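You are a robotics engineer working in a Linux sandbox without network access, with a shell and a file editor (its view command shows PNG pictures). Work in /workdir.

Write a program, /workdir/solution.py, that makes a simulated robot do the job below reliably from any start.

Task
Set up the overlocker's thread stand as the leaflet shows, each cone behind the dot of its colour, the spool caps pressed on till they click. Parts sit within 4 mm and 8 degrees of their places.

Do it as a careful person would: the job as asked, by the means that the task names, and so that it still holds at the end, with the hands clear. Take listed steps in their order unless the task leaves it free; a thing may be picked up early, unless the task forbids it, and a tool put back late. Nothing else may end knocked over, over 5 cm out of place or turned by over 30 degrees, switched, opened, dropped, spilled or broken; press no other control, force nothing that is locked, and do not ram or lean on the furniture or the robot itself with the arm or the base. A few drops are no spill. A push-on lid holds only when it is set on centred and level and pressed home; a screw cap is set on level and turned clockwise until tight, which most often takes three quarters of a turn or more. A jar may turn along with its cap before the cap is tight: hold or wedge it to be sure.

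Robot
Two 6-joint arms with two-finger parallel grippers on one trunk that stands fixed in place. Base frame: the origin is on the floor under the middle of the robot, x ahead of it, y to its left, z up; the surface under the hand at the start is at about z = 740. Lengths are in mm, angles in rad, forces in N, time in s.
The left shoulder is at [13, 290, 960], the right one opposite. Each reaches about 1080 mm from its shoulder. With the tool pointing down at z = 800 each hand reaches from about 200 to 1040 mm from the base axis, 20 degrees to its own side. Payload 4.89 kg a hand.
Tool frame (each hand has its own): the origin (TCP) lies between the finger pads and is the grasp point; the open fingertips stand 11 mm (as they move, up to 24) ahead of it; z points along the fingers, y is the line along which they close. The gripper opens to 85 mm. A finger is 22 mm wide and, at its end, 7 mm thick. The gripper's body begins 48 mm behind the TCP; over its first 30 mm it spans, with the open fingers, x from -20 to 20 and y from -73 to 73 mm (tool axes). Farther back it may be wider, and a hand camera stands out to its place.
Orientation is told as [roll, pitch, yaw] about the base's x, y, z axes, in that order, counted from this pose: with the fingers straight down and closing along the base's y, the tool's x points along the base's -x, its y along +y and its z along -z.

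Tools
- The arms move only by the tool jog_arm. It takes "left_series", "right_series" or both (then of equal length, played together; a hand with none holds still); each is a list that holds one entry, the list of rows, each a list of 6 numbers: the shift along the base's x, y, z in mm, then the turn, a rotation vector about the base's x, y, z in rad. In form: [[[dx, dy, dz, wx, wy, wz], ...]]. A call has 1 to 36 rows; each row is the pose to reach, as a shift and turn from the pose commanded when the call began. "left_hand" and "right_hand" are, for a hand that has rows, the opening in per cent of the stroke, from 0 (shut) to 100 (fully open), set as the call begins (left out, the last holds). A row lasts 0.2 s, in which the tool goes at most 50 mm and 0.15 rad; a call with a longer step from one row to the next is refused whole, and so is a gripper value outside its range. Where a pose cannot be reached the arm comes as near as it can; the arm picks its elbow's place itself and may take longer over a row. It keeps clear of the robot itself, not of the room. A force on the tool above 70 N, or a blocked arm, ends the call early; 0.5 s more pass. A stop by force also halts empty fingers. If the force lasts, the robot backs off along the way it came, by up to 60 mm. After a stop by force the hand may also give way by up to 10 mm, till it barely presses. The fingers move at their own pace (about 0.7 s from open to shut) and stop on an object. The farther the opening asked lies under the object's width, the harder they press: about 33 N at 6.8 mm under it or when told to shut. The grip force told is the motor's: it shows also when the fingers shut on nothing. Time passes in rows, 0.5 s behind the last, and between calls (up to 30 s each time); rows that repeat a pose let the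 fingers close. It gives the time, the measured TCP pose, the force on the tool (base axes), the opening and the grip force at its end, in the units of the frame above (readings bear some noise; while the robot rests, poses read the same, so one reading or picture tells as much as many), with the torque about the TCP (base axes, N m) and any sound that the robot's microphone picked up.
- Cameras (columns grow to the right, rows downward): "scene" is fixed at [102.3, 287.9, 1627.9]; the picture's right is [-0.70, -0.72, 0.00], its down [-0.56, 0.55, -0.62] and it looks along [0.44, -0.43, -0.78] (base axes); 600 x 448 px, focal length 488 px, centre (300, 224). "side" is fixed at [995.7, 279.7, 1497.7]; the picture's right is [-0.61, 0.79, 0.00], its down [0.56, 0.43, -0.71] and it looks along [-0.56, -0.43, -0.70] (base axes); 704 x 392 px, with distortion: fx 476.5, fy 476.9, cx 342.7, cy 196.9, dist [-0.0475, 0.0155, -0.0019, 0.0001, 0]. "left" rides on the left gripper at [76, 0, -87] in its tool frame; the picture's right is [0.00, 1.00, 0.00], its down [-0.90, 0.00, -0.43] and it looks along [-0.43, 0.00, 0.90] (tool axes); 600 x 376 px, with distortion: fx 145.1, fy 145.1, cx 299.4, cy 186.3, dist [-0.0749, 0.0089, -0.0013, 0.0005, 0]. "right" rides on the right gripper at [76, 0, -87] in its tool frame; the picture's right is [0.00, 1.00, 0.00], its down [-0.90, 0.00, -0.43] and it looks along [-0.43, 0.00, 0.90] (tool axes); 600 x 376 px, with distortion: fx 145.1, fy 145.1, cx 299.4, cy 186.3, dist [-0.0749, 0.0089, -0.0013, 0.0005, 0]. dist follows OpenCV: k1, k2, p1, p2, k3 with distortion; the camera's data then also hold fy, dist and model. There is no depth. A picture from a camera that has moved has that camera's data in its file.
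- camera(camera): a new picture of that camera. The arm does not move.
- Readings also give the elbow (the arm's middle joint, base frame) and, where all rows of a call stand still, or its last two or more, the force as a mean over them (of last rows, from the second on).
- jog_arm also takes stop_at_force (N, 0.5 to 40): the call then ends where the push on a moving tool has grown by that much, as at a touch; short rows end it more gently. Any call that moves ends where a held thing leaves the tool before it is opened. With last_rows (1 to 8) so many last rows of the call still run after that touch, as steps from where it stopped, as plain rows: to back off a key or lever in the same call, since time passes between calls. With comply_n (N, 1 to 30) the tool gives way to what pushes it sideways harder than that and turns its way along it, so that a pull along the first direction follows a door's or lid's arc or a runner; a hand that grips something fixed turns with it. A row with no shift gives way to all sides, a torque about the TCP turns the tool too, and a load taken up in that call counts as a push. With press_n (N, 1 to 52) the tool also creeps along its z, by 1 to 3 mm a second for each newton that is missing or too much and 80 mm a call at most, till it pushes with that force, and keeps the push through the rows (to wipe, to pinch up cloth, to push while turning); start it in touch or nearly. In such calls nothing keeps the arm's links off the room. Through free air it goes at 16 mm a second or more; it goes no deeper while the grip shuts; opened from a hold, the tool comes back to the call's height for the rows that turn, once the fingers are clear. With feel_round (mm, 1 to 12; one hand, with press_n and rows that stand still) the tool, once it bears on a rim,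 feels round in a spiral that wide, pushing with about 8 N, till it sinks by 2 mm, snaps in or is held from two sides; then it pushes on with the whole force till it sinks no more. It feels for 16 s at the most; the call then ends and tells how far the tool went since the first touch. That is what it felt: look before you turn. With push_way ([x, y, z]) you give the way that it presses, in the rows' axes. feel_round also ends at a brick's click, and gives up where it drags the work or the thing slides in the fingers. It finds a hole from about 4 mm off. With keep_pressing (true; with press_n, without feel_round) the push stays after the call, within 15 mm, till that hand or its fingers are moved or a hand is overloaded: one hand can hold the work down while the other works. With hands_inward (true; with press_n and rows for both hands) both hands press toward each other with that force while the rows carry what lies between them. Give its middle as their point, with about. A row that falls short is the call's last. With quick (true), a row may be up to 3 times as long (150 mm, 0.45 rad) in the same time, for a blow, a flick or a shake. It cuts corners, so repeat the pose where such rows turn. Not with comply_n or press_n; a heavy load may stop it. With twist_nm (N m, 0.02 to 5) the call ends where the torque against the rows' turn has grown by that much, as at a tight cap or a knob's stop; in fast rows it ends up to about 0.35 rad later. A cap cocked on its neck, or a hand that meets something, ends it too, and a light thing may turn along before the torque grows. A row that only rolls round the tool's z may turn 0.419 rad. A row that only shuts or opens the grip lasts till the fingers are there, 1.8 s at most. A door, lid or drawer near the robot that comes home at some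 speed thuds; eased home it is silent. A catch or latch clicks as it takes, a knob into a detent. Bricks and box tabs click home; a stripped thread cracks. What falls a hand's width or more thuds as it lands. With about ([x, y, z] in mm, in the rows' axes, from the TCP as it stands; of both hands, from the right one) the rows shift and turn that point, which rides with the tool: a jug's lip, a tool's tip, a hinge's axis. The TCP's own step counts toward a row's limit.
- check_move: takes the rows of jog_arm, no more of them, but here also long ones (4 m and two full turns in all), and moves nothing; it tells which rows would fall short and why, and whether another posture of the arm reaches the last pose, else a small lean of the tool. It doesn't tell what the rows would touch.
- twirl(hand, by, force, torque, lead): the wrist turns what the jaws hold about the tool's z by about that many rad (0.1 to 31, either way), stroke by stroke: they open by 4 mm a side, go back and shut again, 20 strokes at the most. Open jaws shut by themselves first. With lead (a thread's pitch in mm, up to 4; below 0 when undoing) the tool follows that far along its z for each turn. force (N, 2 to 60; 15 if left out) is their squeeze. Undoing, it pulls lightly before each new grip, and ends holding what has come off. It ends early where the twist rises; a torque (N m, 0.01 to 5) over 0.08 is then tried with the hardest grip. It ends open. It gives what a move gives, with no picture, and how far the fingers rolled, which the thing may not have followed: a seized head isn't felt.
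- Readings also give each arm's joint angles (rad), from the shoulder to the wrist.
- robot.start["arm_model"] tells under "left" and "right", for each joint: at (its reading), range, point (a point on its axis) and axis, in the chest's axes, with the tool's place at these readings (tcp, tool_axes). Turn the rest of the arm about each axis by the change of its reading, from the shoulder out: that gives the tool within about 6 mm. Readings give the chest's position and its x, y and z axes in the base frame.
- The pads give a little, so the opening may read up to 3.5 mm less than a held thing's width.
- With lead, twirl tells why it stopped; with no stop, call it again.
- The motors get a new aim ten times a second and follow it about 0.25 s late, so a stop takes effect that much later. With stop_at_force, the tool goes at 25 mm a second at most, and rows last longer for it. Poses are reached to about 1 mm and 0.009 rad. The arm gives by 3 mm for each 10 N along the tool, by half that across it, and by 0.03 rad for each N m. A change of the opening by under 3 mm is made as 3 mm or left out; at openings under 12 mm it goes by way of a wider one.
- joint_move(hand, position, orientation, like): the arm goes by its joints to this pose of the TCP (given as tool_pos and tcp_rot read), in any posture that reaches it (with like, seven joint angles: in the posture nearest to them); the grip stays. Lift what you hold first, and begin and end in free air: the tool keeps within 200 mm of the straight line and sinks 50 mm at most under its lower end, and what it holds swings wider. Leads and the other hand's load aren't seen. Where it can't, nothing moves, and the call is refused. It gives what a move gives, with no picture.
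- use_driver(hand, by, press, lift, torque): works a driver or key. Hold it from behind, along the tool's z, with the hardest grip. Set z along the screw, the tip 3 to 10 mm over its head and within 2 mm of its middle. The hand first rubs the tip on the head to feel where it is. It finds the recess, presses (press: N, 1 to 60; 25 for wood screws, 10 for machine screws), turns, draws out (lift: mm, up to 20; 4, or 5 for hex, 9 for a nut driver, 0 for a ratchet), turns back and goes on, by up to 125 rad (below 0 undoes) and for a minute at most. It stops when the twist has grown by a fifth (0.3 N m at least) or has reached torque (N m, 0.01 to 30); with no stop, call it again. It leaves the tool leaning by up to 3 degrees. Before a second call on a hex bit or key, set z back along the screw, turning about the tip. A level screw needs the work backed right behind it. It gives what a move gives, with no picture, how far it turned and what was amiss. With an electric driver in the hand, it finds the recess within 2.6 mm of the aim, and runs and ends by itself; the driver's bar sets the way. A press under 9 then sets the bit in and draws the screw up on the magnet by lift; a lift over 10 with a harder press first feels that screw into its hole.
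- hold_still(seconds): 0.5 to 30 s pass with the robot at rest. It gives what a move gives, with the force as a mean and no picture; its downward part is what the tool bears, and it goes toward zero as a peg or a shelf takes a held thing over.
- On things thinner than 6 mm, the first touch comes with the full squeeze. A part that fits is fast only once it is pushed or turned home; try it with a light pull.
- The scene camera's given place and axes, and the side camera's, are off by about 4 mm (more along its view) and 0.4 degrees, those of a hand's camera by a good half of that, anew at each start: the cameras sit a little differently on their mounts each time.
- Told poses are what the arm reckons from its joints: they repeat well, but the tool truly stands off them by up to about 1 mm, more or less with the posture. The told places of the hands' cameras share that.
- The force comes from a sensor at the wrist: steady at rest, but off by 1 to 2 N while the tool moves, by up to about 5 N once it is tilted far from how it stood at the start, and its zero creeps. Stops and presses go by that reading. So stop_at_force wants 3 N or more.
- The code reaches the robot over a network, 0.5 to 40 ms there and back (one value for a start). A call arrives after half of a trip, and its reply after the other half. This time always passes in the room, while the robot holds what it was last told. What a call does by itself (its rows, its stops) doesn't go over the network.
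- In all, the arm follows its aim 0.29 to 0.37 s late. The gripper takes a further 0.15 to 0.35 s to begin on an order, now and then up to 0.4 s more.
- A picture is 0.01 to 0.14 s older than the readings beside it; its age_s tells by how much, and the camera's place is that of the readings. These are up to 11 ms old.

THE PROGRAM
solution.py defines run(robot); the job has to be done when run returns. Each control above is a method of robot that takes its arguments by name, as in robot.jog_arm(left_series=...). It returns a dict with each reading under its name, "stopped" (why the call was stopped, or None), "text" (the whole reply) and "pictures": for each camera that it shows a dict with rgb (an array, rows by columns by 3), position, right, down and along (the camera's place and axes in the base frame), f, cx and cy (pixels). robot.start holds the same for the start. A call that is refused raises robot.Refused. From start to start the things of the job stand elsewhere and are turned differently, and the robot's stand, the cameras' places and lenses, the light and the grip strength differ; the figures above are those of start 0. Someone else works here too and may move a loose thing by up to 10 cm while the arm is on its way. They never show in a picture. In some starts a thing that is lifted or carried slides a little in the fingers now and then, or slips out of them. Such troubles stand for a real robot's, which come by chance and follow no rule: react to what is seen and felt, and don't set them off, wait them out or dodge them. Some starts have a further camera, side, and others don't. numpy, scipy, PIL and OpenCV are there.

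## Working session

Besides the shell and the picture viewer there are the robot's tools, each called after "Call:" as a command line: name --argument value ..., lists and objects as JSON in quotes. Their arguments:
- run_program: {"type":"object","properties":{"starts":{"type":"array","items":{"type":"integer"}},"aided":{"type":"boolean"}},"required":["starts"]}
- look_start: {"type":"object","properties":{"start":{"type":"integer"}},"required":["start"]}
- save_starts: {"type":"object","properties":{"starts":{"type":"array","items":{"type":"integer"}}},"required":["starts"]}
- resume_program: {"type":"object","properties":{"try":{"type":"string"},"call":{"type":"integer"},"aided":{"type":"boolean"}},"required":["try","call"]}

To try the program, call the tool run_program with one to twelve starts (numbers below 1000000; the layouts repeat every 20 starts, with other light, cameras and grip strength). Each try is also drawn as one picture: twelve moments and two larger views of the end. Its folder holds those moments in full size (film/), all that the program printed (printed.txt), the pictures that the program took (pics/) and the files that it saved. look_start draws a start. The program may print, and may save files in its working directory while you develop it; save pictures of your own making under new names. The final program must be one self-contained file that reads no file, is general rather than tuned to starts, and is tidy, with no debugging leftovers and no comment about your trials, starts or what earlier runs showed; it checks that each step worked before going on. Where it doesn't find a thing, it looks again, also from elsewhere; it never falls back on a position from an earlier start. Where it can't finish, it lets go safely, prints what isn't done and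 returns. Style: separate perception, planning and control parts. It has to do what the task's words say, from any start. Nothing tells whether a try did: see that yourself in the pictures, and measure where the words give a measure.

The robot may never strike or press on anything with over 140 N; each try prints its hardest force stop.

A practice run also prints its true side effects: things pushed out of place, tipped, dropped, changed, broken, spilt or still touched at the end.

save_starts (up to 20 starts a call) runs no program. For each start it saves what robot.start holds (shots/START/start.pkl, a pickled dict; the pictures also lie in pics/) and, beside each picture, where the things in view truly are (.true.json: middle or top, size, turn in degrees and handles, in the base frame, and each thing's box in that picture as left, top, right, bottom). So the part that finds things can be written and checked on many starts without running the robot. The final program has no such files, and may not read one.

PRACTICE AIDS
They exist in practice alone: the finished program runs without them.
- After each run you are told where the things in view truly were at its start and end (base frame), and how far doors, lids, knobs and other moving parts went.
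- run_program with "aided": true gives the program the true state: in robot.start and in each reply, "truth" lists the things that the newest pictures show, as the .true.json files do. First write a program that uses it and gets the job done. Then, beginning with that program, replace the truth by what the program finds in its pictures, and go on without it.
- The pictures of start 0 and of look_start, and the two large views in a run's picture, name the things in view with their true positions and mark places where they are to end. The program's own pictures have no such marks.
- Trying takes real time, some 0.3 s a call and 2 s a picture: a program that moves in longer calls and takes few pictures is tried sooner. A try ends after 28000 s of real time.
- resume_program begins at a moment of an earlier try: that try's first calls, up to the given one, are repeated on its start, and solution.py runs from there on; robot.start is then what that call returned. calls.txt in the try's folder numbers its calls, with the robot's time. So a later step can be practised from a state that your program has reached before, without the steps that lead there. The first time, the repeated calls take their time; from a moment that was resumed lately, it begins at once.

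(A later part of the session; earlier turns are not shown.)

```bash
cd /workdir && cat src/c_*.py
```

```text
TABLE_LEVEL = 740
SURE, PLAUSIBLE = 0.5, 0.36                 # ratings
LEVEL = (4, 4, 0.7, 0.002, 0.002, 0.05)     # the spread of a thing that stands on a known level
FREE = (5, 5, 4, 0.15, 0.15, 0.1)           # and of one that may lean or lie


def all_round(count):
    return np.arange(count) * 2 * np.pi / count


def best_distinct(candidates, polish, count, threshold):
    """Polishes the leading candidates and keeps the best that are different things."""
    leading = []
    for candidate in candidates:
        if len(leading) < 2 * count + 6 and not any(
                candidate.distance(other) < 8 and angle_between(candidate.pose.axis, other.pose.axis) < 0.3
                for other in leading):
            leading.append(candidate)
    kept = []
    for thing in sorted(map(polish, leading), key=lambda thing: -thing.score):
        if thing.score > threshold and not any(thing.overlaps(other) for other in kept):
            kept.append(thing)
    return kept[:count]


def cut_short(thing, views, others):
    """The match, rated down if it is a lying rod that is only a piece of some longer edge."""
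    if thing.shape not in RODS or abs(thing.pose.axis[2]) > 0.9:
        return thing
    along = 0.6 * thing.shape.height * thing.pose.axis
    beyond = rate(thing, views, others, np.array([along, -along])).max()
    return Thing(thing.shape, thing.pose, thing.score - 2 * max(0, beyond - 0.6 * thing.score))


def find_base(view, middle, reach):
    shape = base_shape()
    stances = [resting(shape, 0, yaw, TABLE_LEVEL + MAT_THICKNESS) for yaw in all_round(120)]
    found = best_distinct(search(shape, [view], stances, middle, reach, step=4),
                          lambda base: refine(base, [view], (5, 5, 5, 0.002, 0.002, 0.05)), 1, SURE)
    return found[0] if found else None


def find_pushed(thing, views, riders):
    """The pose of a base or rack that was pushed along with the things on it, or None."""
    def polish(candidate):
        motion = candidate.pose * thing.pose.inverse()
        return refine(candidate, views, LEVEL, [Thing(rider.shape, motion * rider.pose) for rider in riders])

    stances = [resting(thing.shape, 0, thing.pose.yaw + swing, thing.pose.p[2])
               for swing in np.arange(-0.8, 0.8, 0.05)]
    found = best_distinct(search(thing.shape, views, stances, thing.pose.p[:2], 160, step=4), polish, 1, SURE)
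    return found[0].pose if found else None


def read_dots(base, views):
    """The colours of the base's dots, in the order of its slots."""
    dots = base.pose.apply([ring(3, BASE_HEIGHT, 8)[0] + [DOT_X, y, 0] for y in SLOTS])
    votes = {colour: sum(sample(view.maps[colour] * view.clear, view.project(dots)).sum(1) for view in views)
             for colour in COLOURS}
    return max(itertools.permutations(COLOURS),
               key=lambda order: sum(votes[colour][slot] for slot, colour in enumerate(order)))


class Scene:
    """What is known to be on the table."""

    def __init__(self, base):
        self.base, self.mat, self.rack = base, None, None
        self.level = base.pose.p[2]             # the top of the mat
        self.home = base.pose.p.copy()
        self.leaflet_x = self.home[0] + 115     # the leaflet leans back from no nearer than this
        self.loose = []
        self.fitted = []                        # (shape, pose on the base)
        self.phantoms = []                      # matches that turned out to be nothing

    def stand(self, pose=None):
        """The base and the parts fitted on it."""
        pose = pose or self.base.pose
        return [Thing(self.base.shape, pose), *[Thing(shape, pose * seat) for shape, seat in self.fitted]]

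    def things(self, but=None):
        return [thing for thing in (*self.stand(), self.rack, *self.loose) if thing not in (None, but)]

    @property
    def table(self):
        return self.level - MAT_THICKNESS

    def levels(self):
        return self.level, self.table, self.level + BASE_HEIGHT

    def ground(self, points):
        """The height of the table, mat, rack or base under each point."""
        heights = np.full(len(points), self.table if self.mat else self.level)
        for thing in filter(None, (self.mat, self.rack, self.base)):
            over = np.all(np.abs(thing.pose.local(points)[:, :2]) < thing.shape.high[:2], axis=1)
            heights[over] = thing.pose.p[2] + thing.shape.height
        return heights

    def settle(self, thing, views, others, seats=()):
        """Measures a loose thing; it is taken to rest squarely unless it clearly leans on something."""
        shape = thing.shape
        if shape in RODS and thing.pose.axis[2] > 0.99:
            holes = [hole for hole in (*seats, *self.rack_holes()) if np.linalg.norm((hole.p - thing.pose.p)[:2]) < 7]
            level = holes[0].p[2] if holes else self.ground(thing.pose.p[None])[0]
            return refine(thing.laid(0, level), views, LEVEL, others)
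        free = refine(thing, views, FREE, others)
        free.score -= 0.15 * (not self.leans(free, others))
        angle, skin = angle_between(free.pose.axis, Z), free.skin()
        rest = min((0, *shape.handling.rests) if shape.handling else (0,), key=lambda rest: abs(rest - angle))
        if abs(rest - angle) > 0.35:
            return free
        levels = [*np.unique(self.ground(skin)), *[seat.p[2] for seat in seats if rest == 0]]
        level = min(levels, key=lambda z: abs(z - skin[:, 2].min()))
        square = refine(free.laid(rest, level), views, LEVEL, others, reaches=(3, 2, 1.5))
        return square if square.score > free.score - 0.04 else free

    def leans(self, thing, others):
        """Whether the thing lies across an edge or against another thing, without being sunk in the ground."""
        skin = thing.skin()[::3]
        heights = skin[:, 2] - self.ground(skin)
        if thing.pose.axis[2] < 0.98 and (heights < -2.5).mean() > 0.08:
            return False
        if np.ptp(skin[:, 2] - heights) > 5 and heights.min() < 3:
            return True
        return any(other.shape.encloses(other.pose.local(skin - drop * Z)).any()
                   for other in others if other not in (self.base, self.rack) for drop in (0, 3))

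    def find(self, shape, views, stances, count, step=3.0):
        """Up to so many things of that shape that are not known yet."""
        others = self.things()
        candidates = search(shape, views, stances, self.home[:2] - [60, 0], (240, 620), others, step)
        return best_distinct(candidates, lambda thing: self.settle(thing, views, others), count,
                             0.42 if shape.round else PLAUSIBLE)

    def standing(self, shape, yaws=(0,)):
        return [resting(shape, 0, yaw, self.level) for yaw in yaws]

    def find_rack(self, views):
        """Finds the rack and the rods in it; tells whether it did."""
        self.rack, self.loose = None, []
        for self.rack in self.find(RACK, views, self.standing(RACK, all_round(90)[:45]), 1, step=4):
            self.loose = self.rods_in_rack(views)
        return self.rack is not None

    def find_mat(self, views):
        stances = [resting(MAT, 0, yaw, self.table) for yaw in np.arange(-0.2, 0.21, 0.02)]
        fits = [refine(match, views, (4, 4, 0.1, 0.0002, 0.0002, 0.02), self.things())
                for match in search(MAT, views, stances, self.home[:2], 150, step=4, count=6)]
        self.mat = max(fits, key=lambda mat: mat.score)
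        self.leaflet_x = self.mat.skin()[:, 0].max() + 20

    def take_stock(self, views):
        """Finds the rack, the mat and the parts that stand on it or half off its edge."""
        self.find_rack(views)
        self.find_mat(views)
        for shape in CONES.values():
            self.loose += self.find(shape, views, self.standing(shape), 1)
        self.loose += self.find(GUIDE, views, self.standing(GUIDE, all_round(120)), 1)
        for shape in (HOLDER, CAP):
            astride = [resting(shape, 0.33, yaw, self.table) for yaw in all_round(4)]
            beside = resting(shape, 0, 0, self.table)
            self.loose += self.find(shape, views, [*self.standing(shape), *astride, beside], 4)

    def rods_in_rack(self, views):
        others = self.things()
        pairs = [[refine(Thing(shape, hole), views, (1, 1, 0.7, 0.002, 0.002, 0.01), others, reaches=(2, 1.5))
                  for shape in RODS] for hole in self.rack_holes()]
        tallest = max(pairs, key=lambda pair: pair[1].score - pair[0].score)
        return [pair[1] if pair is tallest else pair[0] for pair in pairs]

    def rack_holes(self):
        return [self.rack.pose * Pose((0, y, 0)) for y in RACK_HOLES] if self.rack else []

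    def postures(self, shape):
        """The ways in which a part may have come to rest, over the origin."""
        angles = [(0, yaw) for yaw in all_round(1 if shape.round else 120)]
        for angle in shape.handling.rests:
            angles += [(angle, yaw) for yaw in all_round(1 if angle == np.pi else int(24 + shape.radius))]
        stances = [resting(shape, angle, yaw, level) for angle, yaw in angles for level in self.levels()]
        if shape in RODS:
            stances += [resting(shape, np.pi / 2 + slope, yaw, self.level)
                        for slope in (-0.6, -0.4, -0.2, 0.2, 0.4, 0.6) for yaw in all_round(72)]
        return stances

    def perches(self, shape, seats):
        """Poses in the seats, in the rack and on top of the stand's spindles."""
        if shape in RODS:
            return [*seats, *self.rack_holes()]
        tops = [thing.pose.apply(thing.shape.height * Z) for thing in self.stand()[1:]
                if thing.shape in RODS]
        return [*seats, *[seat.shifted(height * Z) for seat in seats for height in (12, 24)],
                *[Pose(top - depth * Z, self.base.pose.R) for top in tops for depth in (0, 7)]]

    def find_strays(self, shape, views, middle, reach, seats):
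        """The best matches for a part that may stand, lie, lean or sit in any of the seats."""
        others = self.things()
        views = [view.without([self.mat, *others]) for view in views]
        found = search(shape, views, self.postures(shape), middle, reach, others, count=200)
        found = [thing for thing in found if -200 < self.mat.pose.local(thing.centre)[0] < 230]
        found += [refine(Thing(shape, perch), views, (1, 1, 3, 0.05, 0.05, 0.02), others)
                  for perch in self.perches(shape, seats)]
        found.sort(key=lambda thing: -thing.score)

        def polish(thing):
            thing = cut_short(self.settle(thing, views, others, seats), views, others)
            thing.score -= 0.15 * sum(map(thing.overlaps, self.phantoms))
            return thing

        return [thing for thing in best_distinct(found, polish, 4, 0.15)
                if not any(map(thing.overlaps, self.loose))]

    def examine(self, part, views, seats):
        """The part in the posture that close views from several sides agree on best."""
        others = self.things(but=part)
        views = [view.without([self.mat, *others]) for view in views]
        shape = part.shape
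        rotations = [part.pose.R, part.pose.R @ turn(np.pi * (Z if shape is GUIDE else X))]
        if shape not in (SPINDLE, MAST, GUIDE):
            rotations += [turn(yaw * Z) @ turn(angle * Y) for angle in (0, 0.5, *shape.handling.rests)
                          for yaw in all_round(12 if 0 < angle < np.pi else 1)]
        waist = shape.handling.waist * Z
        fits = [refine(Thing(shape, Pose(part.pose.apply(waist) - rotation @ waist, rotation)),
                       views, FREE, others, reaches=(5, 3, 2)) for rotation in rotations]
        fits.sort(key=lambda thing: -thing.score)
        return max((cut_short(self.settle(fit, views, others, seats), views, others) for fit in fits[:8]),
                   key=lambda thing: thing.score)

    def follow_base(self, views, load=None):
        """Measures the base anew; tells whether it was found about where it was."""
        others = [*self.things()[1:], *filter(None, [load])]
        base = refine(self.base, views, (2, 2, 0.3, 0.001, 0.001, 0.01), others)
        if base.score < PLAUSIBLE or base.distance(self.base) > 4:
            return False
        self.base = base
        return True

    def find_pushed_base(self, views):
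        pose = find_pushed(self.base, views, self.stand()[1:])
        self.base.pose = pose or self.base.pose
        return pose is not None

    def find_pushed_rack(self, views):
        rods = [thing for thing in self.loose
                if any(np.linalg.norm(thing.pose.p - hole.p) < 6 for hole in self.rack_holes())]
        pose = self.rack and find_pushed(self.rack, views, rods)
        if pose:
            motion = pose * self.rack.pose.inverse()
            for thing in (self.rack, *rods):
                thing.pose = motion * thing.pose


def measure_load(view, load, others):
    """The held part as the picture shows it; it may have slid down since it was picked."""
    slides = np.arange(-2, 22.0)
    scores = rate(load, [view], others, -slides[:, None] * Z) - 0.005 * np.abs(slides)
    slid = Thing(load.shape, load.pose.shifted(-slides[scores.argmax()] * Z))
    closing = view.tool.R[:, 1]
    across = unit(np.cross(closing, Z))
    pitch = 0.005 if angle_between(view.tool.axis, -Z) < 0.5 else 0.03
    fitted = refine(slid, [view], (0.4, 0.15, 1.5, 0.002, pitch, 0.002), others,
                    np.c_[across, closing, np.cross(across, closing)], view.tool.apply(12 * Z), (3, 2, 1.5))
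    return fitted if fitted.score > 0.3 else load
```

```bash
cd /workdir && cat src/d_*.py
```

```text
# ======================================================================================
# Planning
# ======================================================================================

MAX_TILT = 1.1      # of the tool from straight down
LAST_DROP = 2.5     # a part may be let go that high over the mat
HOVER = 20          # between a part and the top of what it goes on or in


def cheapest_first(options):
    """The items of (cost, item) pairs in the order of their costs, without those of infinite cost."""
    return [item for cost, item in sorted(options, key=lambda option: option[0]) if cost < np.inf]


class Terrain:
    """The height of whatever stands on the table, as seen from above."""
    CELL = 2.0

    def __init__(self, scene, things, floor):
        self.corner = scene.home[:2] - [600, 900]
        self.floor, self.scene = floor, scene
        self.tops = np.zeros((550, 900), np.float32)
        if scene.mat:
            outline = np.int32(self._cells(scene.mat.skin()))[::-1].T
            cv2.fillConvexPoly(self.tops, cv2.convexHull(outline), float(scene.level))
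        for thing in things:
            points = thing.bulk()
            np.maximum.at(self.tops, self._cells(points), points[:, 2])
        self.widened = functools.lru_cache(maxsize=None)(self._widened)

    def _cells(self, points):
        cells = np.round((points[:, :2] - self.corner) / self.CELL).astype(int)
        return tuple(np.clip(cells, 0, np.array(self.tops.shape) - 1).T)

    def _widened(self, margin):
        size = 2 * round(margin / self.CELL) + 1
        return cv2.dilate(self.tops, cv2.getStructuringElement(cv2.MORPH_ELLIPSE, (size, size)))

    def depth(self, points, margin):
        """How far the points must rise to pass over everything within the margin round them."""
        return float((np.maximum(self.widened(margin)[self._cells(points)], self.floor) - points[:, 2]).max())

    def depth_in_leaflet(self, points):
        """The same for the space where the leaflet may stand."""
        behind = points[:, 0] - self.scene.leaflet_x
        near = (behind > 0) & (np.abs(points[:, 1] - self.scene.home[1]) < 400)
        tops = self.scene.level + np.minimum(3.5 * behind[near], 265)
        return float((tops - points[near, 2]).max(initial=-1000))

    def clearing(self, points, margin):
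        return max(self.depth(points, margin), self.depth_in_leaflet(points))


class Workspace:
    """Rules of thumb for where one arm moves with ease."""

    def __init__(self, root, side):
        self.root, self.side = np.array(root, float), side

    def bearing(self, pose):
        return float(np.arctan2(pose.p[1] - self.root[1], pose.p[0] - self.root[0]))

    def swing_and_yaw(self, pose):
        """The tool's lean and its yaw, the yaw counted so that the wrist never winds up."""
        swing = turn_between(-Z, pose.axis)
        yaw = Pose(R=swing.T @ pose.R @ DOWN).yaw
        return Pose().turn_to(Pose(R=swing)), self.bearing(pose) + wrap(yaw - self.bearing(pose))

    def strain(self, pose):
        """Zero where the arm is at ease, over 1 where it is stretched, cramped or wound too far."""
        wrist = pose.p - 242 * pose.axis - self.root
        outward = unit(wrist * [1, 1, 0])
        radius = wrist @ outward
        link = unit(np.cross(np.cross(Z, outward), -pose.axis))
        reach = np.linalg.norm(np.sqrt(max(radius ** 2 - 134 ** 2, 0)) * outward + wrist[2] * Z - 100 * link)
        wound = abs(self.swing_and_yaw(pose)[1] - self.bearing(pose))
        return max(0, (reach - 780) / 35, (320 - radius) / 70, (wound - 2.3) / 0.4)

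    def between(self, start, end, step=25, turn_step=0.12):
        """Poses from the start to the end, both included, in even steps."""
        (swing0, yaw0), (swing1, yaw1) = self.swing_and_yaw(start), self.swing_and_yaw(end)
        turning = np.linalg.norm(swing1 - swing0) + abs(yaw1 - yaw0)
        count = int(max(np.linalg.norm(end.p - start.p) / step, turning / turn_step)) + 1
        return [Pose(start.p + share * (end.p - start.p),
                     turn(swing0 + share * (swing1 - swing0)) @ turn((yaw0 + share * (yaw1 - yaw0)) * Z) @ DOWN)
                for share in np.linspace(0, 1, count + 1)]

    def route(self, start, end, body, terrain, laden):
        """A path that clears the terrain with the body's points; with a load, no higher than needed."""
        straight = self.between(start, end, 8, 0.045)
        gone = np.array([np.linalg.norm((pose.p - start.p)[:2]) for pose in straight])
        best = None
        for bow in (0, -45, 45, -90) if laden and gone[-1] > 150 else (0,):
            bows = bow * np.minimum(1, np.minimum(gone, gone[-1] - gone) / 90)
            poses = [pose.shifted(aside * X) for pose, aside in zip(straight, bows)]
            need = [pose.p[2] + 10 + terrain.clearing(pose.apply(body), 9) for pose in poses]
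            need = maximum_filter1d(need, 9)    # the arm cuts corners
            need = np.minimum(np.maximum.accumulate(need), np.maximum.accumulate(need[::-1])[::-1])
            heights = np.maximum(need, min(start.p[2], end.p[2]) if laden else [pose.p[2] for pose in poses])
            poses = [pose.at_height(z) for pose, z in zip(poses, heights)]
            cost = (heights.mean() + 0.2 * abs(bow) + 100 * max(map(self.strain, poses[::3]))
                    + max(0, terrain.scene.home[0] - 160 - min(pose.p[0] for pose in poses)))
            if best is None or cost < best[0]:
                best = cost, poses
        poses = best[1]
        return [poses[0], *poses[:-1:2 if laden else 3], poses[-1], poses[-1], end]

    def viewpoints(self, point, offset, yaw, tilt, terrain, gap):
        """Tool poses that have the point at that offset from the camera, nearest to the wish first."""
        options = []
        for swerve, lean in itertools.product(wrap(all_round(12)), (0, -0.3, 0.3)):
            rotation = turn((yaw + swerve) * Z) @ turn(-(tilt + lean) * Y) @ DOWN
            pose = Pose(point - rotation @ (CAMERA + offset), rotation)
            lift = max(0, 12 + terrain.clearing(pose.apply(hand_skin(gap)), 10))
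            pose = pose.shifted(lift * Z)
            if self.strain(pose) < 1:
                options.append((abs(swerve) + 3 * abs(lean) + lift / 60 + 2 * self.strain(pose), pose))
        return cheapest_first(options)


@dataclass(eq=False)
class Grip:
    """A way to hold a part: the tool's pose in the part's frame, but for a spin about its axis."""
    pose: Pose
    width: float
    opening: float
    lean: float = 0         # of the tool against the part's axis
    from_above: bool = False
    give: float = 3.5       # the jaws may shut that much farther than the width


def grips_for(shape, angle):
    """The grips square to the axis that may suit a part which is at that angle from upright."""
    rules = shape.handling
    for lean, side in itertools.product(np.pi / 16 * np.arange(-15, 17), rules.sides):
        rotation, spin = turn(-lean * Y) @ DOWN, Pose(R=turn(side * Z))
        way, sin, cos = rotation[:, 2], np.sin(lean), np.cos(lean)
        if abs(lean) < MAX_TILT:
            beyond = 12 * abs(sin)
            if angle > 1:
                beyond = min(beyond, rules.width / 2 - 1.2 - 11 * cos)
            tips = np.array([np.sign(lean) * beyond, 0, rules.lowest + 11 * abs(sin)])
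            yield Grip(spin * Pose(tips - fingertip_depth(rules.width) * way, rotation),
                       rules.width, rules.width + rules.spare, lean, from_above=True)
        elif rules.rests:
            for beyond, across in ((6, 0), (4, 0), (4, 3 * np.sign(lean))):
                tips = rules.waist * Z + min(beyond, rules.girth / 2 - 1.2) * way + across * np.cross(way, Y)
                yield Grip(spin * Pose(tips - fingertip_depth(rules.girth) * way, rotation),
                           rules.girth, rules.girth + 20, lean)


def tip_clearance(shape, grip, angle):
    """How high the fingertips are over the ground when the part rests at that angle, leaning to the tool."""
    up = np.array([-np.sign(grip.lean) * np.sin(angle), 0, np.cos(angle)])
    corners = grip.pose.apply([(x, 0, fingertip_depth(grip.width)) for x in (-11, 11)])
    return (corners @ up).min() - (shape.skin @ up).min()


def turning_grips(shape, angle, end):
    """The grips that can turn a part from one angle against upright to another, the least tilted first."""
    options = []
    for grip in grips_for(shape, angle):
        tilt = max(abs(angle - abs(grip.lean)) * (angle > 0.5), abs(end - abs(grip.lean)))
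        if tilt < MAX_TILT and tip_clearance(shape, grip, end) > -LAST_DROP:
            if angle < 1 or tip_clearance(shape, grip, angle) > 0.8:
                options.append((tilt, grip))
    return cheapest_first(options)


def ends_for(shape, angle):
    """The angles at which a part that is now at that angle may be set down, the most useful first."""
    rules = shape.handling
    return (*rules.rights, *[rest for rest in rules.rests if rest < min(3, angle + 0.7)])


def pinches_for(part):
    """Tool poses that have some stretch of the part between the pads, with its width and a cost."""
    shape, skin = part.shape, part.skin()
    sizes = shape.high - shape.low
    length, lengthwise = sizes.max(), part.pose.R[:, sizes.argmax() if sizes.max() > 60 else 2]
    stations = np.linspace(-1, 1, 9) * (length / 2 - 10) if length > 80 else [0]
    for station, yaw, tilt in itertools.product(stations, all_round(24), (0, -0.4, 0.4, -0.8, 0.8)):
        frame = Pose(part.centre + station * lengthwise, turn(yaw * Z) @ turn(tilt * Y) @ DOWN)
        skew = np.arcsin(min(1, abs(lengthwise @ frame.R[:, 1])))
        skew = skew if length > 80 else min(skew, np.pi / 2 - skew)
        between = frame.local(skin)
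        between = between[np.abs(between[:, 0]) < 12]
        if len(between) == 0 or (length > 60 and skew > 0.2):
            continue
        (_, left, near), (_, right, far) = between.min(0), between.max(0)
        width, beyond = round(right - left), min(8, (far - near) / 2)
        if width < 73:
            tool = frame * Pose((0, (left + right) / 2, (near + far) / 2 + beyond - fingertip_depth(width)))
            yield tool, width, beyond, 2 * abs(tilt) + abs(station) / 30 + width / 25 + 3 * skew


@dataclass
class Plan:
    """Where a part is picked and where it is let go, as tool poses in the part's frame."""
    grip: Grip
    pick: Pose
    place: Pose
    spot: Pose = None   # where it is set down on the mat, if it does not go to its seat


class Planner:
    """Chooses grips for one part that the arm reaches and that keep the hand clear of everything."""

    def __init__(self, scene, workspace, reaches, part):
        self.scene, self.workspace, self.reaches = scene, workspace, reaches
        self.part, self.shape, self.angle = part, part.shape, angle_between(part.pose.axis, Z)
        others = scene.things(but=part)
        self.elsewhere = Terrain(scene, others, scene.table)
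        # What the part rests on is no higher than its underside, however that was measured.
        underside = part.skin()[:, 2].min()
        self.around = Terrain(scene, others, min(scene.table, underside))
        self.around.tops[np.abs(self.around.tops - underside) < 3] = underside
        self.pick = functools.lru_cache(maxsize=None)(self._pick)

    def cost(self, tool, grip, terrain, rise):
        """How awkward the tool's pose is; infinite if it will not do."""
        tilt, roll = angle_between(tool.axis, -Z), abs(tool.R[2, 1])
        if tilt > MAX_TILT or roll > 0.45:
            return np.inf
        strain = max(self.workspace.strain(tool), self.workspace.strain(tool.shifted(rise * Z)))
        skin = tool.apply(np.r_[hand_skin(grip.width), hand_skin(grip.opening)])
        if strain >= 1 or terrain.depth(skin, 2) >= 0:
            return np.inf
        crowding = sum(terrain.depth(skin, margin) > 0 for margin in (4, 8, 14))
        wish = -self.workspace.side * np.pi / 2 + wrap(2 * self.scene.base.pose.yaw) / 2
        swerve = abs(wrap(self.workspace.swing_and_yaw(tool)[1] - wish))
        return 2 * tilt + 6 * roll + crowding + 2 * strain + swerve + max(0, terrain.depth_in_leaflet(skin)) / 15

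    def holds(self, pose, grip, terrain, rise=60):
        """The ways to hold the part in that pose with that grip, the best first."""
        holds = [Pose(R=turn(spin * Z)) * grip.pose for spin in all_round(self.shape.handling.symmetry)]
        return cheapest_first((self.cost(pose * hold, grip, terrain, rise), hold) for hold in holds)

    def reachable(self, pose, holds, rise=60):
        return next((hold for hold in holds[:4] if self.reaches(pose * hold, rise)), None)

    def is_untried(self, hold):
        tool = self.part.pose * hold
        return all(np.linalg.norm(tool.turn_to(failed)) + np.linalg.norm(tool.p - failed.p) / 40 > 0.45
                   for failed in self.part.setbacks if failed)

    def _pick(self, grip):
        holds = self.holds(self.part.pose, grip, self.around)
        return self.reachable(self.part.pose, list(filter(self.is_untried, holds)))

    def to_seat(self, seat, rise):
        """A plan that takes the part to its seat in one go, or None."""
        if self.angle > 0.1 and not (self.shape in RODS and abs(self.angle - np.pi / 2) < 0.02):
            return None     # its pose in the jaws would be too uncertain
        for grip in turning_grips(self.shape, self.angle, 0):
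            holds = self.holds(seat, grip, self.elsewhere, rise) if grip.from_above else []
            place = holds and self.pick(grip) and self.reachable(seat, holds, rise)
            if place:
                return Plan(grip, self.pick(grip), place)
        return None

    def to_mat(self, near):
        """A plan that sets the part down on a free spot, as nearly upright as may be, or None."""
        rules = self.shape.handling
        for end in ends_for(self.shape, self.angle):
            for grip in turning_grips(self.shape, self.angle, end):
                landing = self.pick(grip) and self.landing(grip, end, near)
                if landing:
                    return Plan(grip, self.pick(grip), *landing)
        rests = sorted((*rules.rights[:1], *rules.rests), key=lambda rest: abs(rest - self.angle))
        for grip in self.pinches()[:12]:
            if self.reaches(self.part.pose * grip.pose, 60):
                for end in (*rests[:2], self.angle):
                    landing = self.landing(grip, end, near)
                    if landing:
                        return Plan(grip, grip.pose, *landing)
        return None

    def pinches(self):
        """Makeshift grips for a part that is hemmed in, the best first."""
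        part, options = self.part, []
        for tool, width, beyond, cost in pinches_for(part):
            for opening in (width + 14, width + 7):
                lift = max(0, 1 + self.around.depth(tool.apply(np.r_[hand_skin(width), hand_skin(opening)]), 2))
                raised = tool.shifted(lift * Z)
                grip = Grip(part.pose.inverse() * raised, width, opening, give=0.6 * width)
                if lift < beyond - 0.5 and self.is_untried(grip.pose) and self.passes_part(raised, opening):
                    options.append((cost + lift / 3 + self.cost(raised, grip, self.around, 60), grip))
                    break
        return cheapest_first(options)

    def passes_part(self, tool, opening):
        """Whether the open hand comes down to that pose without touching the part."""
        trail = tool.apply(hand_skin(opening)) + np.arange(0, 60, 3)[:, None, None] * Z
        return not self.shape.contains(self.part.pose.local(trail)).any()

    def landing(self, grip, angle, near):
        """A hold and a pose in which the part can be set down on a free piece of the mat, or None."""
        shape, terrain = self.shape, self.elsewhere
        spots = self.scene.mat.pose.apply([(x, y, 0) for x in range(-110, 111, 20) for y in range(-350, 351, 20)])
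        spots[:, 2] = self.scene.level

        def awkwardness(spot):
            crowding = sum(terrain.depth(spot[None] + Z, margin) > 0 for margin in (30, 40, 56, 76))
            strain = self.workspace.strain(Pose(spot + 60 * Z, DOWN))
            return 150 * crowding + np.linalg.norm(spot - near) + 300 * strain

        onward = [other for end in (0, *ends_for(shape, angle)) if end < angle - 0.7
                  for other in turning_grips(shape, angle, end)]
        tried = []
        for spot in sorted(spots, key=awkwardness):
            if len(tried) == 10 or any(np.linalg.norm(spot - other) < 35 for other in tried):
                continue
            tried.append(spot)
            for yaw in np.pi + all_round(8) if shape is not GUIDE else (0, -0.8, 0.8, 1.57):
                pose = resting(shape, angle, yaw, spot[2]).shifted(spot * [1, 1, 0])
                skin = pose.apply(shape.skin)
                if terrain.depth(skin + Z, 10) > 0 or self.scene.ground(skin).min() < spot[2] - 4:
                    continue
                if angle > 1 and not any(self.holds(pose, other, terrain) for other in onward):
                    continue
                hold = self.reachable(pose, self.holds(pose.shifted(LAST_DROP * Z), grip, terrain))
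                if hold:
                    return hold, pose
        return None
```

```bash
cd /workdir && cat src/e_*.py
```

```text
# ======================================================================================
# Control
# ======================================================================================

class Mishap(Exception):
    """Something did not go as planned."""


class OutOfReach(Mishap):
    """The arm cannot get there."""


class NotFound(Mishap):
    """No picture shows the part."""


class Dropped(Mishap):
    """The part has left the fingers."""


class Arm:
    """One arm with its gripper and camera."""

    def __init__(self, robot, name):
        self.robot, self.name = robot, name
        self.side = 1 if name == "left" else -1
        root = np.add(robot.start["arm_model"][name]["point"][0], robot.start["chest position"])
        self.workspace = Workspace(root, self.side)
        self.mount = Pose()
        self.load = None    # the held part, with its pose in the tool frame
        self.width = 0      # of the held part
        self.snapped = False
        self._note(robot.start)

    def _note(self, reply):
        self.snapped |= "snap" in reply.get("text", "")
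        if self.name + "_tool_pos" in reply:
            rotation = Rotation.from_euler("xyz", reply[self.name + "_tcp_rot"]).as_matrix()
            self.pose = Pose(reply[self.name + "_tool_pos"], rotation @ DOWN)
            self.gap = float(reply[self.name + "_finger_gap"])
        if self.load and (self.gap < self.width - 4 or "left the tool" in (reply.get("stopped") or "")):
            name, self.load = self.load.shape.name, None
            raise Dropped(f"the {name} slipped out of the {self.name} hand")

    def _series(self, poses):
        rows = [[*map(float, pose.p - self.pose.p), *map(float, self.pose.turn_to(pose))] for pose in poses]
        return {self.name + "_series": [rows]}

    def _jog(self, poses, opening=None, **options):
        if opening is not None:
            options[self.name + "_hand"] = float(np.clip(opening / 0.85, 0, 100))
        try:
            reply = self.robot.jog_arm(**self._series(poses), **options)
        except self.robot.Refused as refusal:
            raise Mishap(f"a move was refused: {refusal}") from refusal
        self._note(reply)
        return reply["stopped"]

    def held(self):
        """The held part as it stands in the room."""
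        return self.load and Thing(self.load.shape, self.pose * self.load.pose)

    def body(self, opening=None):
        """Points on the hand and on its load, in the tool frame."""
        skins = [hand_skin(round(gap)) for gap in (self.gap, opening) if gap is not None]
        return np.concatenate(skins + ([self.load.bulk()] if self.load else []))

    def look(self):
        reply = self.robot.camera(camera=self.name)
        self._note(reply)
        return View(reply["pictures"][self.name], self.pose, self.gap, self.mount)

    def pause(self, seconds):
        self._note(self.robot.hold_still(seconds=seconds))

    def reaches(self, pose, rise=0):
        """Whether the arm gets to the pose, to that much above it and a little to either side."""
        aside = 6 * unit((pose.p - self.workspace.root) * [1, 1, 0])
        above = pose.shifted(rise * Z)
        poses = self.workspace.between(self.pose, above, 300, 0.8)[1:]
        first = len(poses)
        poses += [above.shifted(aside), above.shifted(-aside), pose.shifted(-aside), pose.shifted(aside)]
        text = self.robot.check_move(**self._series(poses))["text"]
        return all(int(row) < first for row in re.findall(r"\d+", text.split("(")[0])) and "no clear" not in text

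    def move(self, path, opening=None, step=30):
        """Goes through the poses in free air."""
        rows = []
        for start, end in zip([self.pose, *path], path):
            count = max(np.linalg.norm(end.p - start.p) / step, np.linalg.norm(start.turn_to(end)) / 0.14)
            rows += [start.toward(end, share) for share in np.linspace(0, 1, int(count) + 2)[1:]]
        rows.append(path[-1])
        for first in range(0, len(rows), 36):
            batch = rows[first:first + 36]
            stopped = self._jog(batch, opening)
            if stopped:
                raise Mishap(f"the {self.name} arm was stopped: {stopped}")
        if np.linalg.norm(self.pose.p - path[-1].p) > 4:
            self._jog([self.pose.toward(path[-1], share) for share in (0.3, 0.6, 1, 1)])
        if np.linalg.norm(self.pose.p - path[-1].p) > 8:
            raise Mishap(f"the {self.name} arm fell short")

    def rise(self, height, step=30):
        self.move([self.pose.shifted(height * Z)], step=step)

    def aim(self, pose, point=np.zeros(3), tolerance=0.5):
        """Brings a point of the tool frame exactly to where it is in that pose.

        The joints ignore very short moves, so each correction takes a run-up.
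        """
        run_up = 8 * turn(self.workspace.bearing(pose) * Z) @ [0.6, 0.8, 0.4]
        for _ in range(3):
            miss = pose.apply(point) - self.pose.apply(point)
            if np.linalg.norm(miss[:2]) < tolerance and abs(miss[2]) < 3:
                return
            self.move([pose.shifted(run_up), pose.shifted(run_up), pose])

    def lower(self, distance, force, step=5.0):
        """Goes straight down till the push has grown by the force; tells whether it did."""
        depths = np.linspace(0, distance, min(36, int(distance / step) + 1) + 1)[1:]
        return self._jog([self.pose.shifted(-depth * Z) for depth in depths], stop_at_force=force) is not None

    def open(self, opening):
        self.load = None
        self._jog([self.pose], opening)

    def shut(self):
        self._jog([self.pose], 0)
        return self.gap
```

```bash
cd /workdir && cat src/f_*.py
```

```text
# ======================================================================================
# Job
# ======================================================================================

ATTEMPTS = 14       # at one step
OVER_CONES, OVER_ALL = 66, 155  # heights above the mat
TOUCH = 6           # the force that counts as a touch
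# Where a part is tried, across and along the jaws, if it does not go in where it is aimed.
TAPS = ([(0, 0)],
        [(0, 0), (1.6, 0), (-1.6, 0), (0.8, 1.4), (-0.8, -1.4), (-0.8, 1.4), (0.8, -1.4)],
        [(3.2, 0), (-3.2, 0), (2.4, 1.4), (-2.4, -1.4), (2.4, -1.4), (-2.4, 1.4), (0, 2.8), (0, -2.8)],
        [(0, 0), (4.8, 0), (-4.8, 0), (4, 1.4), (-4, -1.4), (4, -1.4), (-4, 1.4), (6.4, 0), (-6.4, 0)])


@dataclass(eq=False)
class Step:
    """One part's way onto the stand."""
    shape: Shape
    seat: Pose              # on the base
    entry: float            # how far it slides in or on
    needs: "Step" = None    # what it goes on
    done: bool = False

    def __str__(self):
        return f"{self.shape.name} at {self.seat.p[1]:+.0f} mm along the base"


def steps_for(base, dots):
    """The leaflet's steps; each row is filled from the end that is far from its parts."""
    foot = BASE_HEIGHT - HOLE_DEPTH
    top = foot + SPINDLE.height
    layers = [([SPINDLE] * 4, foot, HOLE_DEPTH, 1), ([HOLDER] * 4, BASE_HEIGHT, top - BASE_HEIGHT, -1),
              ([CONES[dot] for dot in dots], BASE_HEIGHT + 4, top - BASE_HEIGHT - 4, 1),
              ([CAP] * 4, top - 14, 14, -1)]
    steps, below = [], [None] * 4
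    for shapes, height, entry, side in layers:
        below = [Step(shape, Pose((SPINDLE_X, y, height)), entry, needs)
                 for shape, y, needs in zip(shapes, SLOTS, below)]
        steps += sorted(below, key=lambda step: side * (base.pose * step.seat).p[1])
    mast = Step(MAST, Pose((MAST_X, 0, foot)), HOLE_DEPTH)
    return [*steps, mast, Step(GUIDE, Pose((MAST_X, 0, foot + MAST.height - 16)), 16, mast)]


class Job:
    def __init__(self, robot):
        self.left, self.right = Arm(robot, "left"), Arm(robot, "right")
        self.arm = None     # the one at work; the other is parked
        self.scene = None
        self.steps = []
        self.lost_at = None  # where a part went missing that has not been found again

    # ---- Getting about ----

    def travel(self, pose, opening=None, floor=OVER_ALL):
        """Goes to the pose; the empty hand passes over the floor's height, a load only over what is there."""
        arm, scene = self.arm, self.scene
        if arm.load:
            floor = 0 if len(scene.loose) + len(scene.fitted) + 1 >= len(self.steps) else OVER_CONES
        terrain = Terrain(scene, scene.things(), scene.level + floor)
        arm.move(arm.workspace.route(arm.pose, pose, arm.body(opening), terrain, bool(arm.load)), opening)

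    def look_at(self, point, distance, yaw=None, tilt=0, opening=None, aside=0, floor=OVER_ALL):
        arm, scene = self.arm, self.scene
        yaw = -arm.side * np.pi / 2 if yaw is None else yaw
        hanging = max(0, arm.load.skin()[:, 2].max() - 20) if arm.load else 0
        terrain = Terrain(scene, scene.things(), scene.level + floor + hanging)
        poses = arm.workspace.viewpoints(np.array(point), distance * Z - aside * X, yaw, tilt, terrain,
                                         round(opening or arm.gap))
        pose = next((pose for pose in poses[:8] if arm.reaches(pose)), None)
        if pose is None:
            raise OutOfReach("no viewpoint is in reach")
        self.travel(pose, opening)
        return arm.look()

    def park(self):
        if self.arm:
            x, y, z = self.scene.home
            self.travel(Pose((np.clip(x - 50, 420, 550), y + 430 * self.arm.side, z + 300), DOWN))
            self.arm = None

    def use(self, arm):
        if arm is not self.arm:
            self.park()
            self.arm = arm

    def arms_for(self, point):
        """Both arms, the better suited first."""
        aside = point[1] - self.scene.base.pose.p[1]
        if self.arm and (np.linalg.norm((point - self.arm.pose.p)[:2]) < 120 or (abs(aside) < 60 and point[0] > 380)):
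            left_first = self.arm is self.left
        else:
            left_first = aside > -60 if point[0] > 380 else point[1] > 0
        return (self.left, self.right) if left_first else (self.right, self.left)

    # ---- Getting to know the table ----

    def look_for_base(self):
        for x, y in ((520, 0), (740, 0), (380, 0), (620, 200), (620, -200)):
            views = []
            for arm in (self.left, self.right) if y >= 0 else (self.right, self.left):
                lookout = Pose((x, y + 280 * arm.side, TABLE_LEVEL + 320), DOWN)
                arm.move([arm.pose.at_height(lookout.p[2]), lookout], 85)
                views.append(arm.look())
            found = [base for view in views if (base := find_base(view, (x + 40, y), (320, 400)))]
            if found:
                return max(found, key=lambda base: base.score)
        raise Mishap("the base was not found")

    def survey(self, arm):
        """Pictures of that arm's side of the table."""
        self.use(arm)
        x, y, z = self.scene.home
        return [self.look_at((x + ahead, y + aside * arm.side, z), 300, 0, opening=85)
                for ahead, aside in ((-120, 340), (20, 280), (-110, 120))]

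    def calibrate_camera(self, arm):
        """Finds how the camera really sits, from views of the base from several sides."""
        self.use(arm)
        across = -arm.side * np.pi / 2
        for _ in range(3):
            top = self.scene.base.pose.apply(BASE_HEIGHT * Z)
            floor = OVER_CONES if self.scene.rack else OVER_ALL
            views = [self.look_at(top, distance, yaw, tilt, floor=floor) for distance, yaw, tilt in (
                (270, -across, 0), (240, 0, 0.5), (240, across, 0.5), (190, across, 0))]
            base, mount = calibrate(self.scene.base, views)
            if base.score > 0.65:
                self.scene.base, arm.mount = base, mount
                return views
            self.relocate_base()
        raise Mishap(f"the {arm.name} camera could not be calibrated")

    def relocate_base(self):
        for ahead in (0, -80, 60):
            view = self.look_at(self.scene.base.pose.p + ahead * X, 300, 0)
            if self.scene.find_pushed_base([view]):
                return
        raise Mishap("the base was not found again")

    def get_to_know_table(self):
        scene = self.scene = Scene(self.look_for_base())
        self.use(self.left)
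        views = {arm: self.survey(arm) for arm in (self.right, self.left)}
        if not scene.find_rack(views[self.left]):
            scene.find_rack(views[self.right])
        for arm in (self.right, self.left):
            base_views = self.calibrate_camera(arm)
            for view in views[arm]:
                view.camera = view.told * arm.mount
        dots = read_dots(scene.base, base_views)
        scene.base.shape, scene.level = base_shape(dots), scene.base.pose.p[2]
        scene.take_stock(views[self.right] + views[self.left])
        self.steps = steps_for(scene.base, dots)

    def open_seats(self, shape):
        """The seats that a part of that shape could have fallen into."""
        def alike(other):
            return other is shape or (other in CONES.values() and shape in CONES.values())
        return [self.scene.base.pose * step.seat for step in self.steps
                if alike(step.shape) and not step.done and (not step.needs or step.needs.done)]

    def sweeps(self, near):
        """Pictures of the table round that point, then of both its sides, each with the area they show."""
        x, y, z = self.scene.home
        near = np.array([np.clip(near[0], x - 200, x + 110), near[1], z])
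        first, second = self.arms_for(near)
        self.use(first)
        yield [self.look_at(near + shift, 250, 0, opening=85) for shift in (
            (20, 70 * first.side, 0), (40, -70 * first.side, 0), (-80, 0, 0))], near[:2], (170, 220)
        for arm in (first, second):
            yield self.survey(arm), (x - 20, y + 310 * arm.side), (300, 370)

    def hunt(self, shape, near):
        """Yields matches for a part that has gone missing near the point, the likeliest first."""
        scene, doubtful = self.scene, []
        for views, middle, reach in self.sweeps(near):
            if not scene.follow_base(views):
                scene.find_pushed_base(views)
            if shape in RODS:
                scene.find_pushed_rack(views)
            found = scene.find_strays(shape, views, middle, reach, self.open_seats(shape))
            yield from (part for part in found[:2] if part.score > PLAUSIBLE)
            doubtful += [part for part in found if part.score <= PLAUSIBLE]
        yield from sorted(doubtful, key=lambda part: -part.score)[:3]

    # ---- Picking ----

    def locate(self, step):
        """A part for the step; one that has gone missing is sought first."""
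        scene = self.scene
        parts = [thing for thing in scene.loose if thing.shape is step.shape]
        if parts and self.lost_at is None:
            return min(parts, key=lambda part: (len(part.setbacks), part.pose.axis[2] > 0.8,
                                                -part.distance(scene.base)))
        near = scene.base.pose.p if self.lost_at is None else self.lost_at
        self.lost_at = None
        for match in self.hunt(step.shape, near):
            part = self.examine(match)
            if part:
                scene.loose.append(foot_toward(part, near) if part.shape is MAST else part)
                return scene.loose[-1]
            scene.phantoms.append(match)
        raise NotFound(f"no {step.shape.name} was found")

    def examine(self, match):
        """Looks at a match from several sides; gives the part if it is real."""
        scene = self.scene
        scene.loose.append(match)
        try:
            for arm in self.arms_for(match.centre):
                self.use(arm)
                with contextlib.suppress(OutOfReach):
                    views = [self.look_at(match.centre, 170, yaw * arm.side, tilt, 60, floor=OVER_CONES)
                             for yaw, tilt in ((0, 0.6), (-np.pi / 2, 0.6), (-np.pi / 2, 0))]
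                    part = scene.examine(match, views, self.open_seats(match.shape))
                    return part if part.score > PLAUSIBLE else None
        finally:
            scene.loose.remove(match)
        return None

    def is_seated(self, part, step):
        seat = self.scene.base.pose * step.seat
        turned = 0 if part.shape is not GUIDE else abs(wrap(part.pose.yaw - seat.yaw))
        return (np.linalg.norm(part.pose.p - seat.p) < 3.5
                and max(turned, angle_between(part.pose.axis, Z)) < 0.1)

    def measure(self, part, views, slack):
        """Updates the part's pose from the views, unless the newest shows that it has gone."""
        others = self.scene.things(but=part)
        seen = refine(part, views[-1:], (slack, slack, 0.7, 0.02, 0.02, 0.05), others)
        if seen.score < 0.25 or seen.distance(part) > 2 * slack:
            return False
        settled = self.scene.settle(seen, views, others, self.open_seats(part.shape))
        part.pose, part.score = settled.pose, settled.score
        return part.score > PLAUSIBLE

    def forget(self, part):
        """Notes that the part is not where, or not how, it was thought to be."""
        self.scene.loose.remove(part)
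        self.lost_at = part.pose.p

    def close_in(self, part):
        """Measures the part from close above; gives that view."""
        rules, tall = part.shape.handling, part.shape.height * abs(part.pose.axis[2])
        view = self.look_at(part.centre, 150 + tall / 2, opening=rules.width + rules.spare,
                            aside=40 * (part.shape is MAST), floor=OVER_CONES)
        if not self.measure(part, [view], 4):
            self.forget(part)
            raise Mishap(f"the {part.shape.name} is no longer there")
        return view

    def prepare(self, part, step=None, near=None):
        """Closes in with an arm that can take the part to the step's seat or to the mat.

        Gives the plan and the close view, or twice None.
        """
        for arm in self.arms_for(part.centre):
            self.use(arm)
            with contextlib.suppress(OutOfReach):
                view = self.close_in(part)
                part.pose = facing_down(part, self.scene.base.pose)
                planner = Planner(self.scene, arm.workspace, arm.reaches, part)
                plan = step and planner.to_seat(self.scene.base.pose * step.seat, step.entry + HOVER + 10)
                plan = plan or planner.to_mat(part.centre if near is None else near)
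                if plan:
                    return plan, view
        return None, None

    def pick(self, part, plan, view):
        arm, grip = self.arm, plan.grip
        tips = (part.pose * plan.pick).apply(fingertip_depth(grip.opening) * Z)
        reach = part.skin()[:, 2].max() if part.shape is not GUIDE else part.centre[2] + 10
        hover = max(40, reach - tips[2] + 20)
        self.travel((part.pose * plan.pick).shifted(hover * Z), grip.opening, floor=0)
        views = [view, arm.look()]
        if not self.measure(part, views, 1.5):
            raise Mishap(f"the {part.shape.name} has moved")
        target = part.pose * plan.pick
        arm.aim(target.shifted(hover * Z), tolerance=0.7)
        if arm.lower(arm.pose.p[2] - target.p[2], TOUCH):
            if arm.pose.p[2] > target.p[2] + 4:
                part.setbacks += (target,)
                raise Mishap(f"the fingers met something over the {part.shape.name}")
            arm.rise(2)
        if not self.measure(part, [*views, arm.look()], 1.5):
            raise Mishap(f"the {part.shape.name} has moved")
        before = arm.pose.inverse() * part.pose
        if not -grip.give < arm.shut() - grip.width < 2:
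            part.setbacks += (target,)
            if len(part.setbacks) > 1:
                self.forget(part)
                self.scene.phantoms.append(part)
            raise Mishap(f"the jaws shut to {arm.gap:.0f} mm on the {part.shape.name}")
        self.scene.loose.remove(part)
        arm.load, arm.width = Thing(part.shape, squared(before, plan.pick.inverse())), arm.gap
        arm.rise(self.way_out(part), step=12)

    def way_out(self, part):
        """How far straight up the part must go to be free of whatever it stands in or on."""
        terrain = Terrain(self.scene, self.scene.things(), self.scene.level)
        return max(0, terrain.depth(part.bulk(), 2)) + 15

    # ---- Placing ----

    def hover_over(self, step, plan, picked):
        """Carries the load over its seat and measures both; gives the part's pose when seated."""
        arm, scene, confirmed = self.arm, self.scene, False
        for _ in range(4):
            spin = plan.place * plan.pick.inverse()
            tool = scene.base.pose * step.seat * spin * arm.load.pose.inverse()
            self.travel(tool.shifted((step.entry + HOVER) * Z))
            view = arm.look()
            seen = measure_load(view, Thing(step.shape, arm.pose * picked), scene.things())
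            arm.load.pose = arm.pose.inverse() * seen.pose
            if scene.follow_base([view], seen) or confirmed:
                return scene.base.pose * step.seat * spin
            before = scene.base.centre
            self.relocate_base()
            confirmed = np.linalg.norm(scene.base.centre - before) < 2
        raise Mishap("the base does not stay put")

    def insert(self, step, plan):
        """Lowers the load into its seat, feeling round for it if need be."""
        arm, picked = self.arm, self.arm.load.pose
        for taps in TAPS:
            seated = self.hover_over(step, plan, picked)
            tool = seated * arm.load.pose.inverse()
            along = unit(tool.R[:, 1] * [1, 1, 0])
            for a, b in taps:
                offset = a * np.cross(along, Z) + b * along
                arm.aim(tool.shifted(offset + (step.entry + 8) * Z), arm.load.pose.p)
                if self.slide_home(step, seated.p[2]):
                    return
                arm.rise(seated.p[2] + step.entry + 8 - arm.held().pose.p[2])
        raise Mishap(f"the {step.shape.name} does not go into its seat")

    def slide_home(self, step, level):
        """Lowers the load, and presses a cap; tells whether it went in or on."""
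        arm = self.arm

        def short():
            return arm.held().pose.p[2] - level

        arm.lower(short() + 10, TOUCH)
        if short() > step.entry - 7:
            return False
        if step.shape is CAP:
            for force in (25, 35):
                if not arm.snapped:
                    arm.lower(force * 0.7, force, step=1)
            return arm.snapped
        if short() > 4:
            arm.lower(short() + 6, 2 * TOUCH, step=3)
        return True

    def let_go(self, opening, top):
        """Opens the jaws and lifts them over that height."""
        arm = self.arm
        arm.open(opening)
        arm.rise(max(20, top + 45 - arm.pose.p[2]))

    def set_down(self, hold, spot, opening):
        arm = self.arm
        self.travel((spot * hold).shifted(25 * Z))
        arm.lower(35, TOUCH / 2, step=3)
        part = arm.held()
        self.scene.loose.append(part)
        self.let_go(opening, part.skin()[:, 2].max())

    def check_seated(self, step):
        """Whether the part shows in its seat, from where the hand is or from another side."""
        scene = self.scene
        for yaw in (None, 0):
            seat = scene.base.pose * step.seat
            view = self.arm.look() if yaw is None else self.look_at(seat.p + 60 * Z, 200, yaw, floor=OVER_CONES)
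            part = refine(Thing(step.shape, seat), [view], (1, 1, 1.5, 0.01, 0.01, 0.02), scene.things())
            if part.score > PLAUSIBLE and self.is_seated(part, step):
                return True
        return False

    # ---- The steps ----

    def make_room(self, part):
        """Takes away the nearest loose neighbour of a part that cannot be gripped; a twin may go first."""
        part.setbacks += (None,)
        others = [thing for thing in self.scene.loose if thing is not part]
        if any(other.shape is part.shape and not other.setbacks for other in others):
            return
        for other in sorted(others, key=part.gap_to):
            if part.gap_to(other) < 90 and not (other.shape in RODS and other.pose.axis[2] > 0.95):
                away = part.centre + 200 * unit((other.centre - part.centre) * [1, 1, 0])
                plan, view = self.prepare(other, near=away)
                if plan:
                    self.pick(other, plan, view)
                    self.set_down(plan.place, plan.spot, plan.grip.opening)
                    return
        self.forget(part)
        raise Mishap(f"no grip suits the {part.shape.name}")

    def attempt(self, step):
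        """Takes a part to its seat, or at least a stage toward that; tells whether it is seated."""
        scene = self.scene
        part = self.locate(step)
        if self.is_seated(part, step) and step.shape is not CAP:
            scene.loose.remove(part)
            return True
        plan, view = self.prepare(part, step)
        if plan is None:
            self.make_room(part)
            return False
        arm = self.arm
        self.pick(part, plan, view)
        if plan.spot:
            self.set_down(plan.place, plan.spot, plan.grip.opening)
            return False
        arm.snapped = False
        try:
            self.insert(step, plan)
        except Dropped:
            if not (arm.snapped and step.shape is CAP):
                raise
        except Mishap:
            self.put_aside(plan)
            raise
        seat = scene.base.pose * step.seat
        self.let_go(plan.grip.opening, seat.p[2] + max(step.shape.height, step.entry))
        if self.check_seated(step):
            return True
        self.lost_at = seat.p
        raise Mishap(f"the {step.shape.name} does not show in its seat")

    def put_aside(self, plan):
        arm, rules = self.arm, self.arm.load.shape.handling
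        arm.rise(self.way_out(arm.held()))
        planner = Planner(self.scene, arm.workspace, arm.reaches, arm.held())
        landing = planner.landing(plan.grip, (rules.rights or rules.rests)[0], arm.pose.p)
        if landing:
            self.set_down(*landing, plan.grip.opening)

    def free_hand(self):
        """Lowers what the hand still holds till it touches, lets go and lifts the hand."""
        arm = self.arm
        if arm is None:
            return
        if arm.load:
            arm.lower(170, TOUCH)
        arm.open(min(85, arm.gap + 22) if arm.gap > 5 else 45)
        arm.rise(max(10, self.scene.level + 150 - arm.pose.p[2]))

    def carry_out(self, step):
        self.lost_at, vain_hunts = None, 0
        for _ in range(ATTEMPTS):
            try:
                if self.attempt(step):
                    step.done = True
                    self.scene.fitted.append((step.shape, step.seat))
                    return
            except Mishap as mishap:
                print(f"{step}: {mishap}")
                if isinstance(mishap, Dropped) or (self.arm and self.arm.load):
                    self.lost_at = self.arm.pose.p
                with contextlib.suppress(Mishap):
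                    self.free_hand()
                vain_hunts += isinstance(mishap, NotFound)
                if vain_hunts == 3:
                    return

    def run(self):
        try:
            self.get_to_know_table()
        except Mishap as mishap:
            print(f"Not done: the whole stand, because {mishap}")
            return
        for step in self.steps:
            if step.needs is None or step.needs.done:
                self.carry_out(step)
        with contextlib.suppress(Mishap):
            self.park()
        for step in self.steps:
            if not step.done:
                print(f"Not done: {step}")


def facing_down(part, base):
    """The part's pose, spun so that its x points downward or, if it is round and upright, as the base's."""
    axis = part.pose.axis
    if not part.shape.round and (part.shape is GUIDE or axis[2] > 0.9):
        return part.pose
    wish = base.R[:, 0] if abs(axis[2]) > 0.995 else -Z
    x = unit(wish - (wish @ axis) * axis)
    return Pose(part.pose.p, np.c_[x, np.cross(axis, x), axis])


def foot_toward(rod, point):
    """A fallen rod with two like ends, taken to have toppled away from the point."""
    top = rod.pose.apply(rod.shape.height * Z)
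    nearer = np.linalg.norm((top - point)[:2]) < np.linalg.norm((rod.pose.p - point)[:2])
    if rod.pose.axis[2] < -0.5 or (rod.pose.axis[2] < 0.5 and nearer):
        return Thing(rod.shape, Pose(top, rod.pose.R @ turn(np.pi * X)), rod.score)
    return rod


def squared(measured, planned):
    """A part's pose in the tool frame once the pads have centred and aligned it."""
    pads = 12 * Z
    error = measured * planned.inverse()
    pitch = turn(Pose().turn_to(error) * Y)
    return Pose((error.apply(pads) - pitch @ pads) * [1, 0, 1], pitch) * planned


def run(robot):
    Job(robot).run()
```

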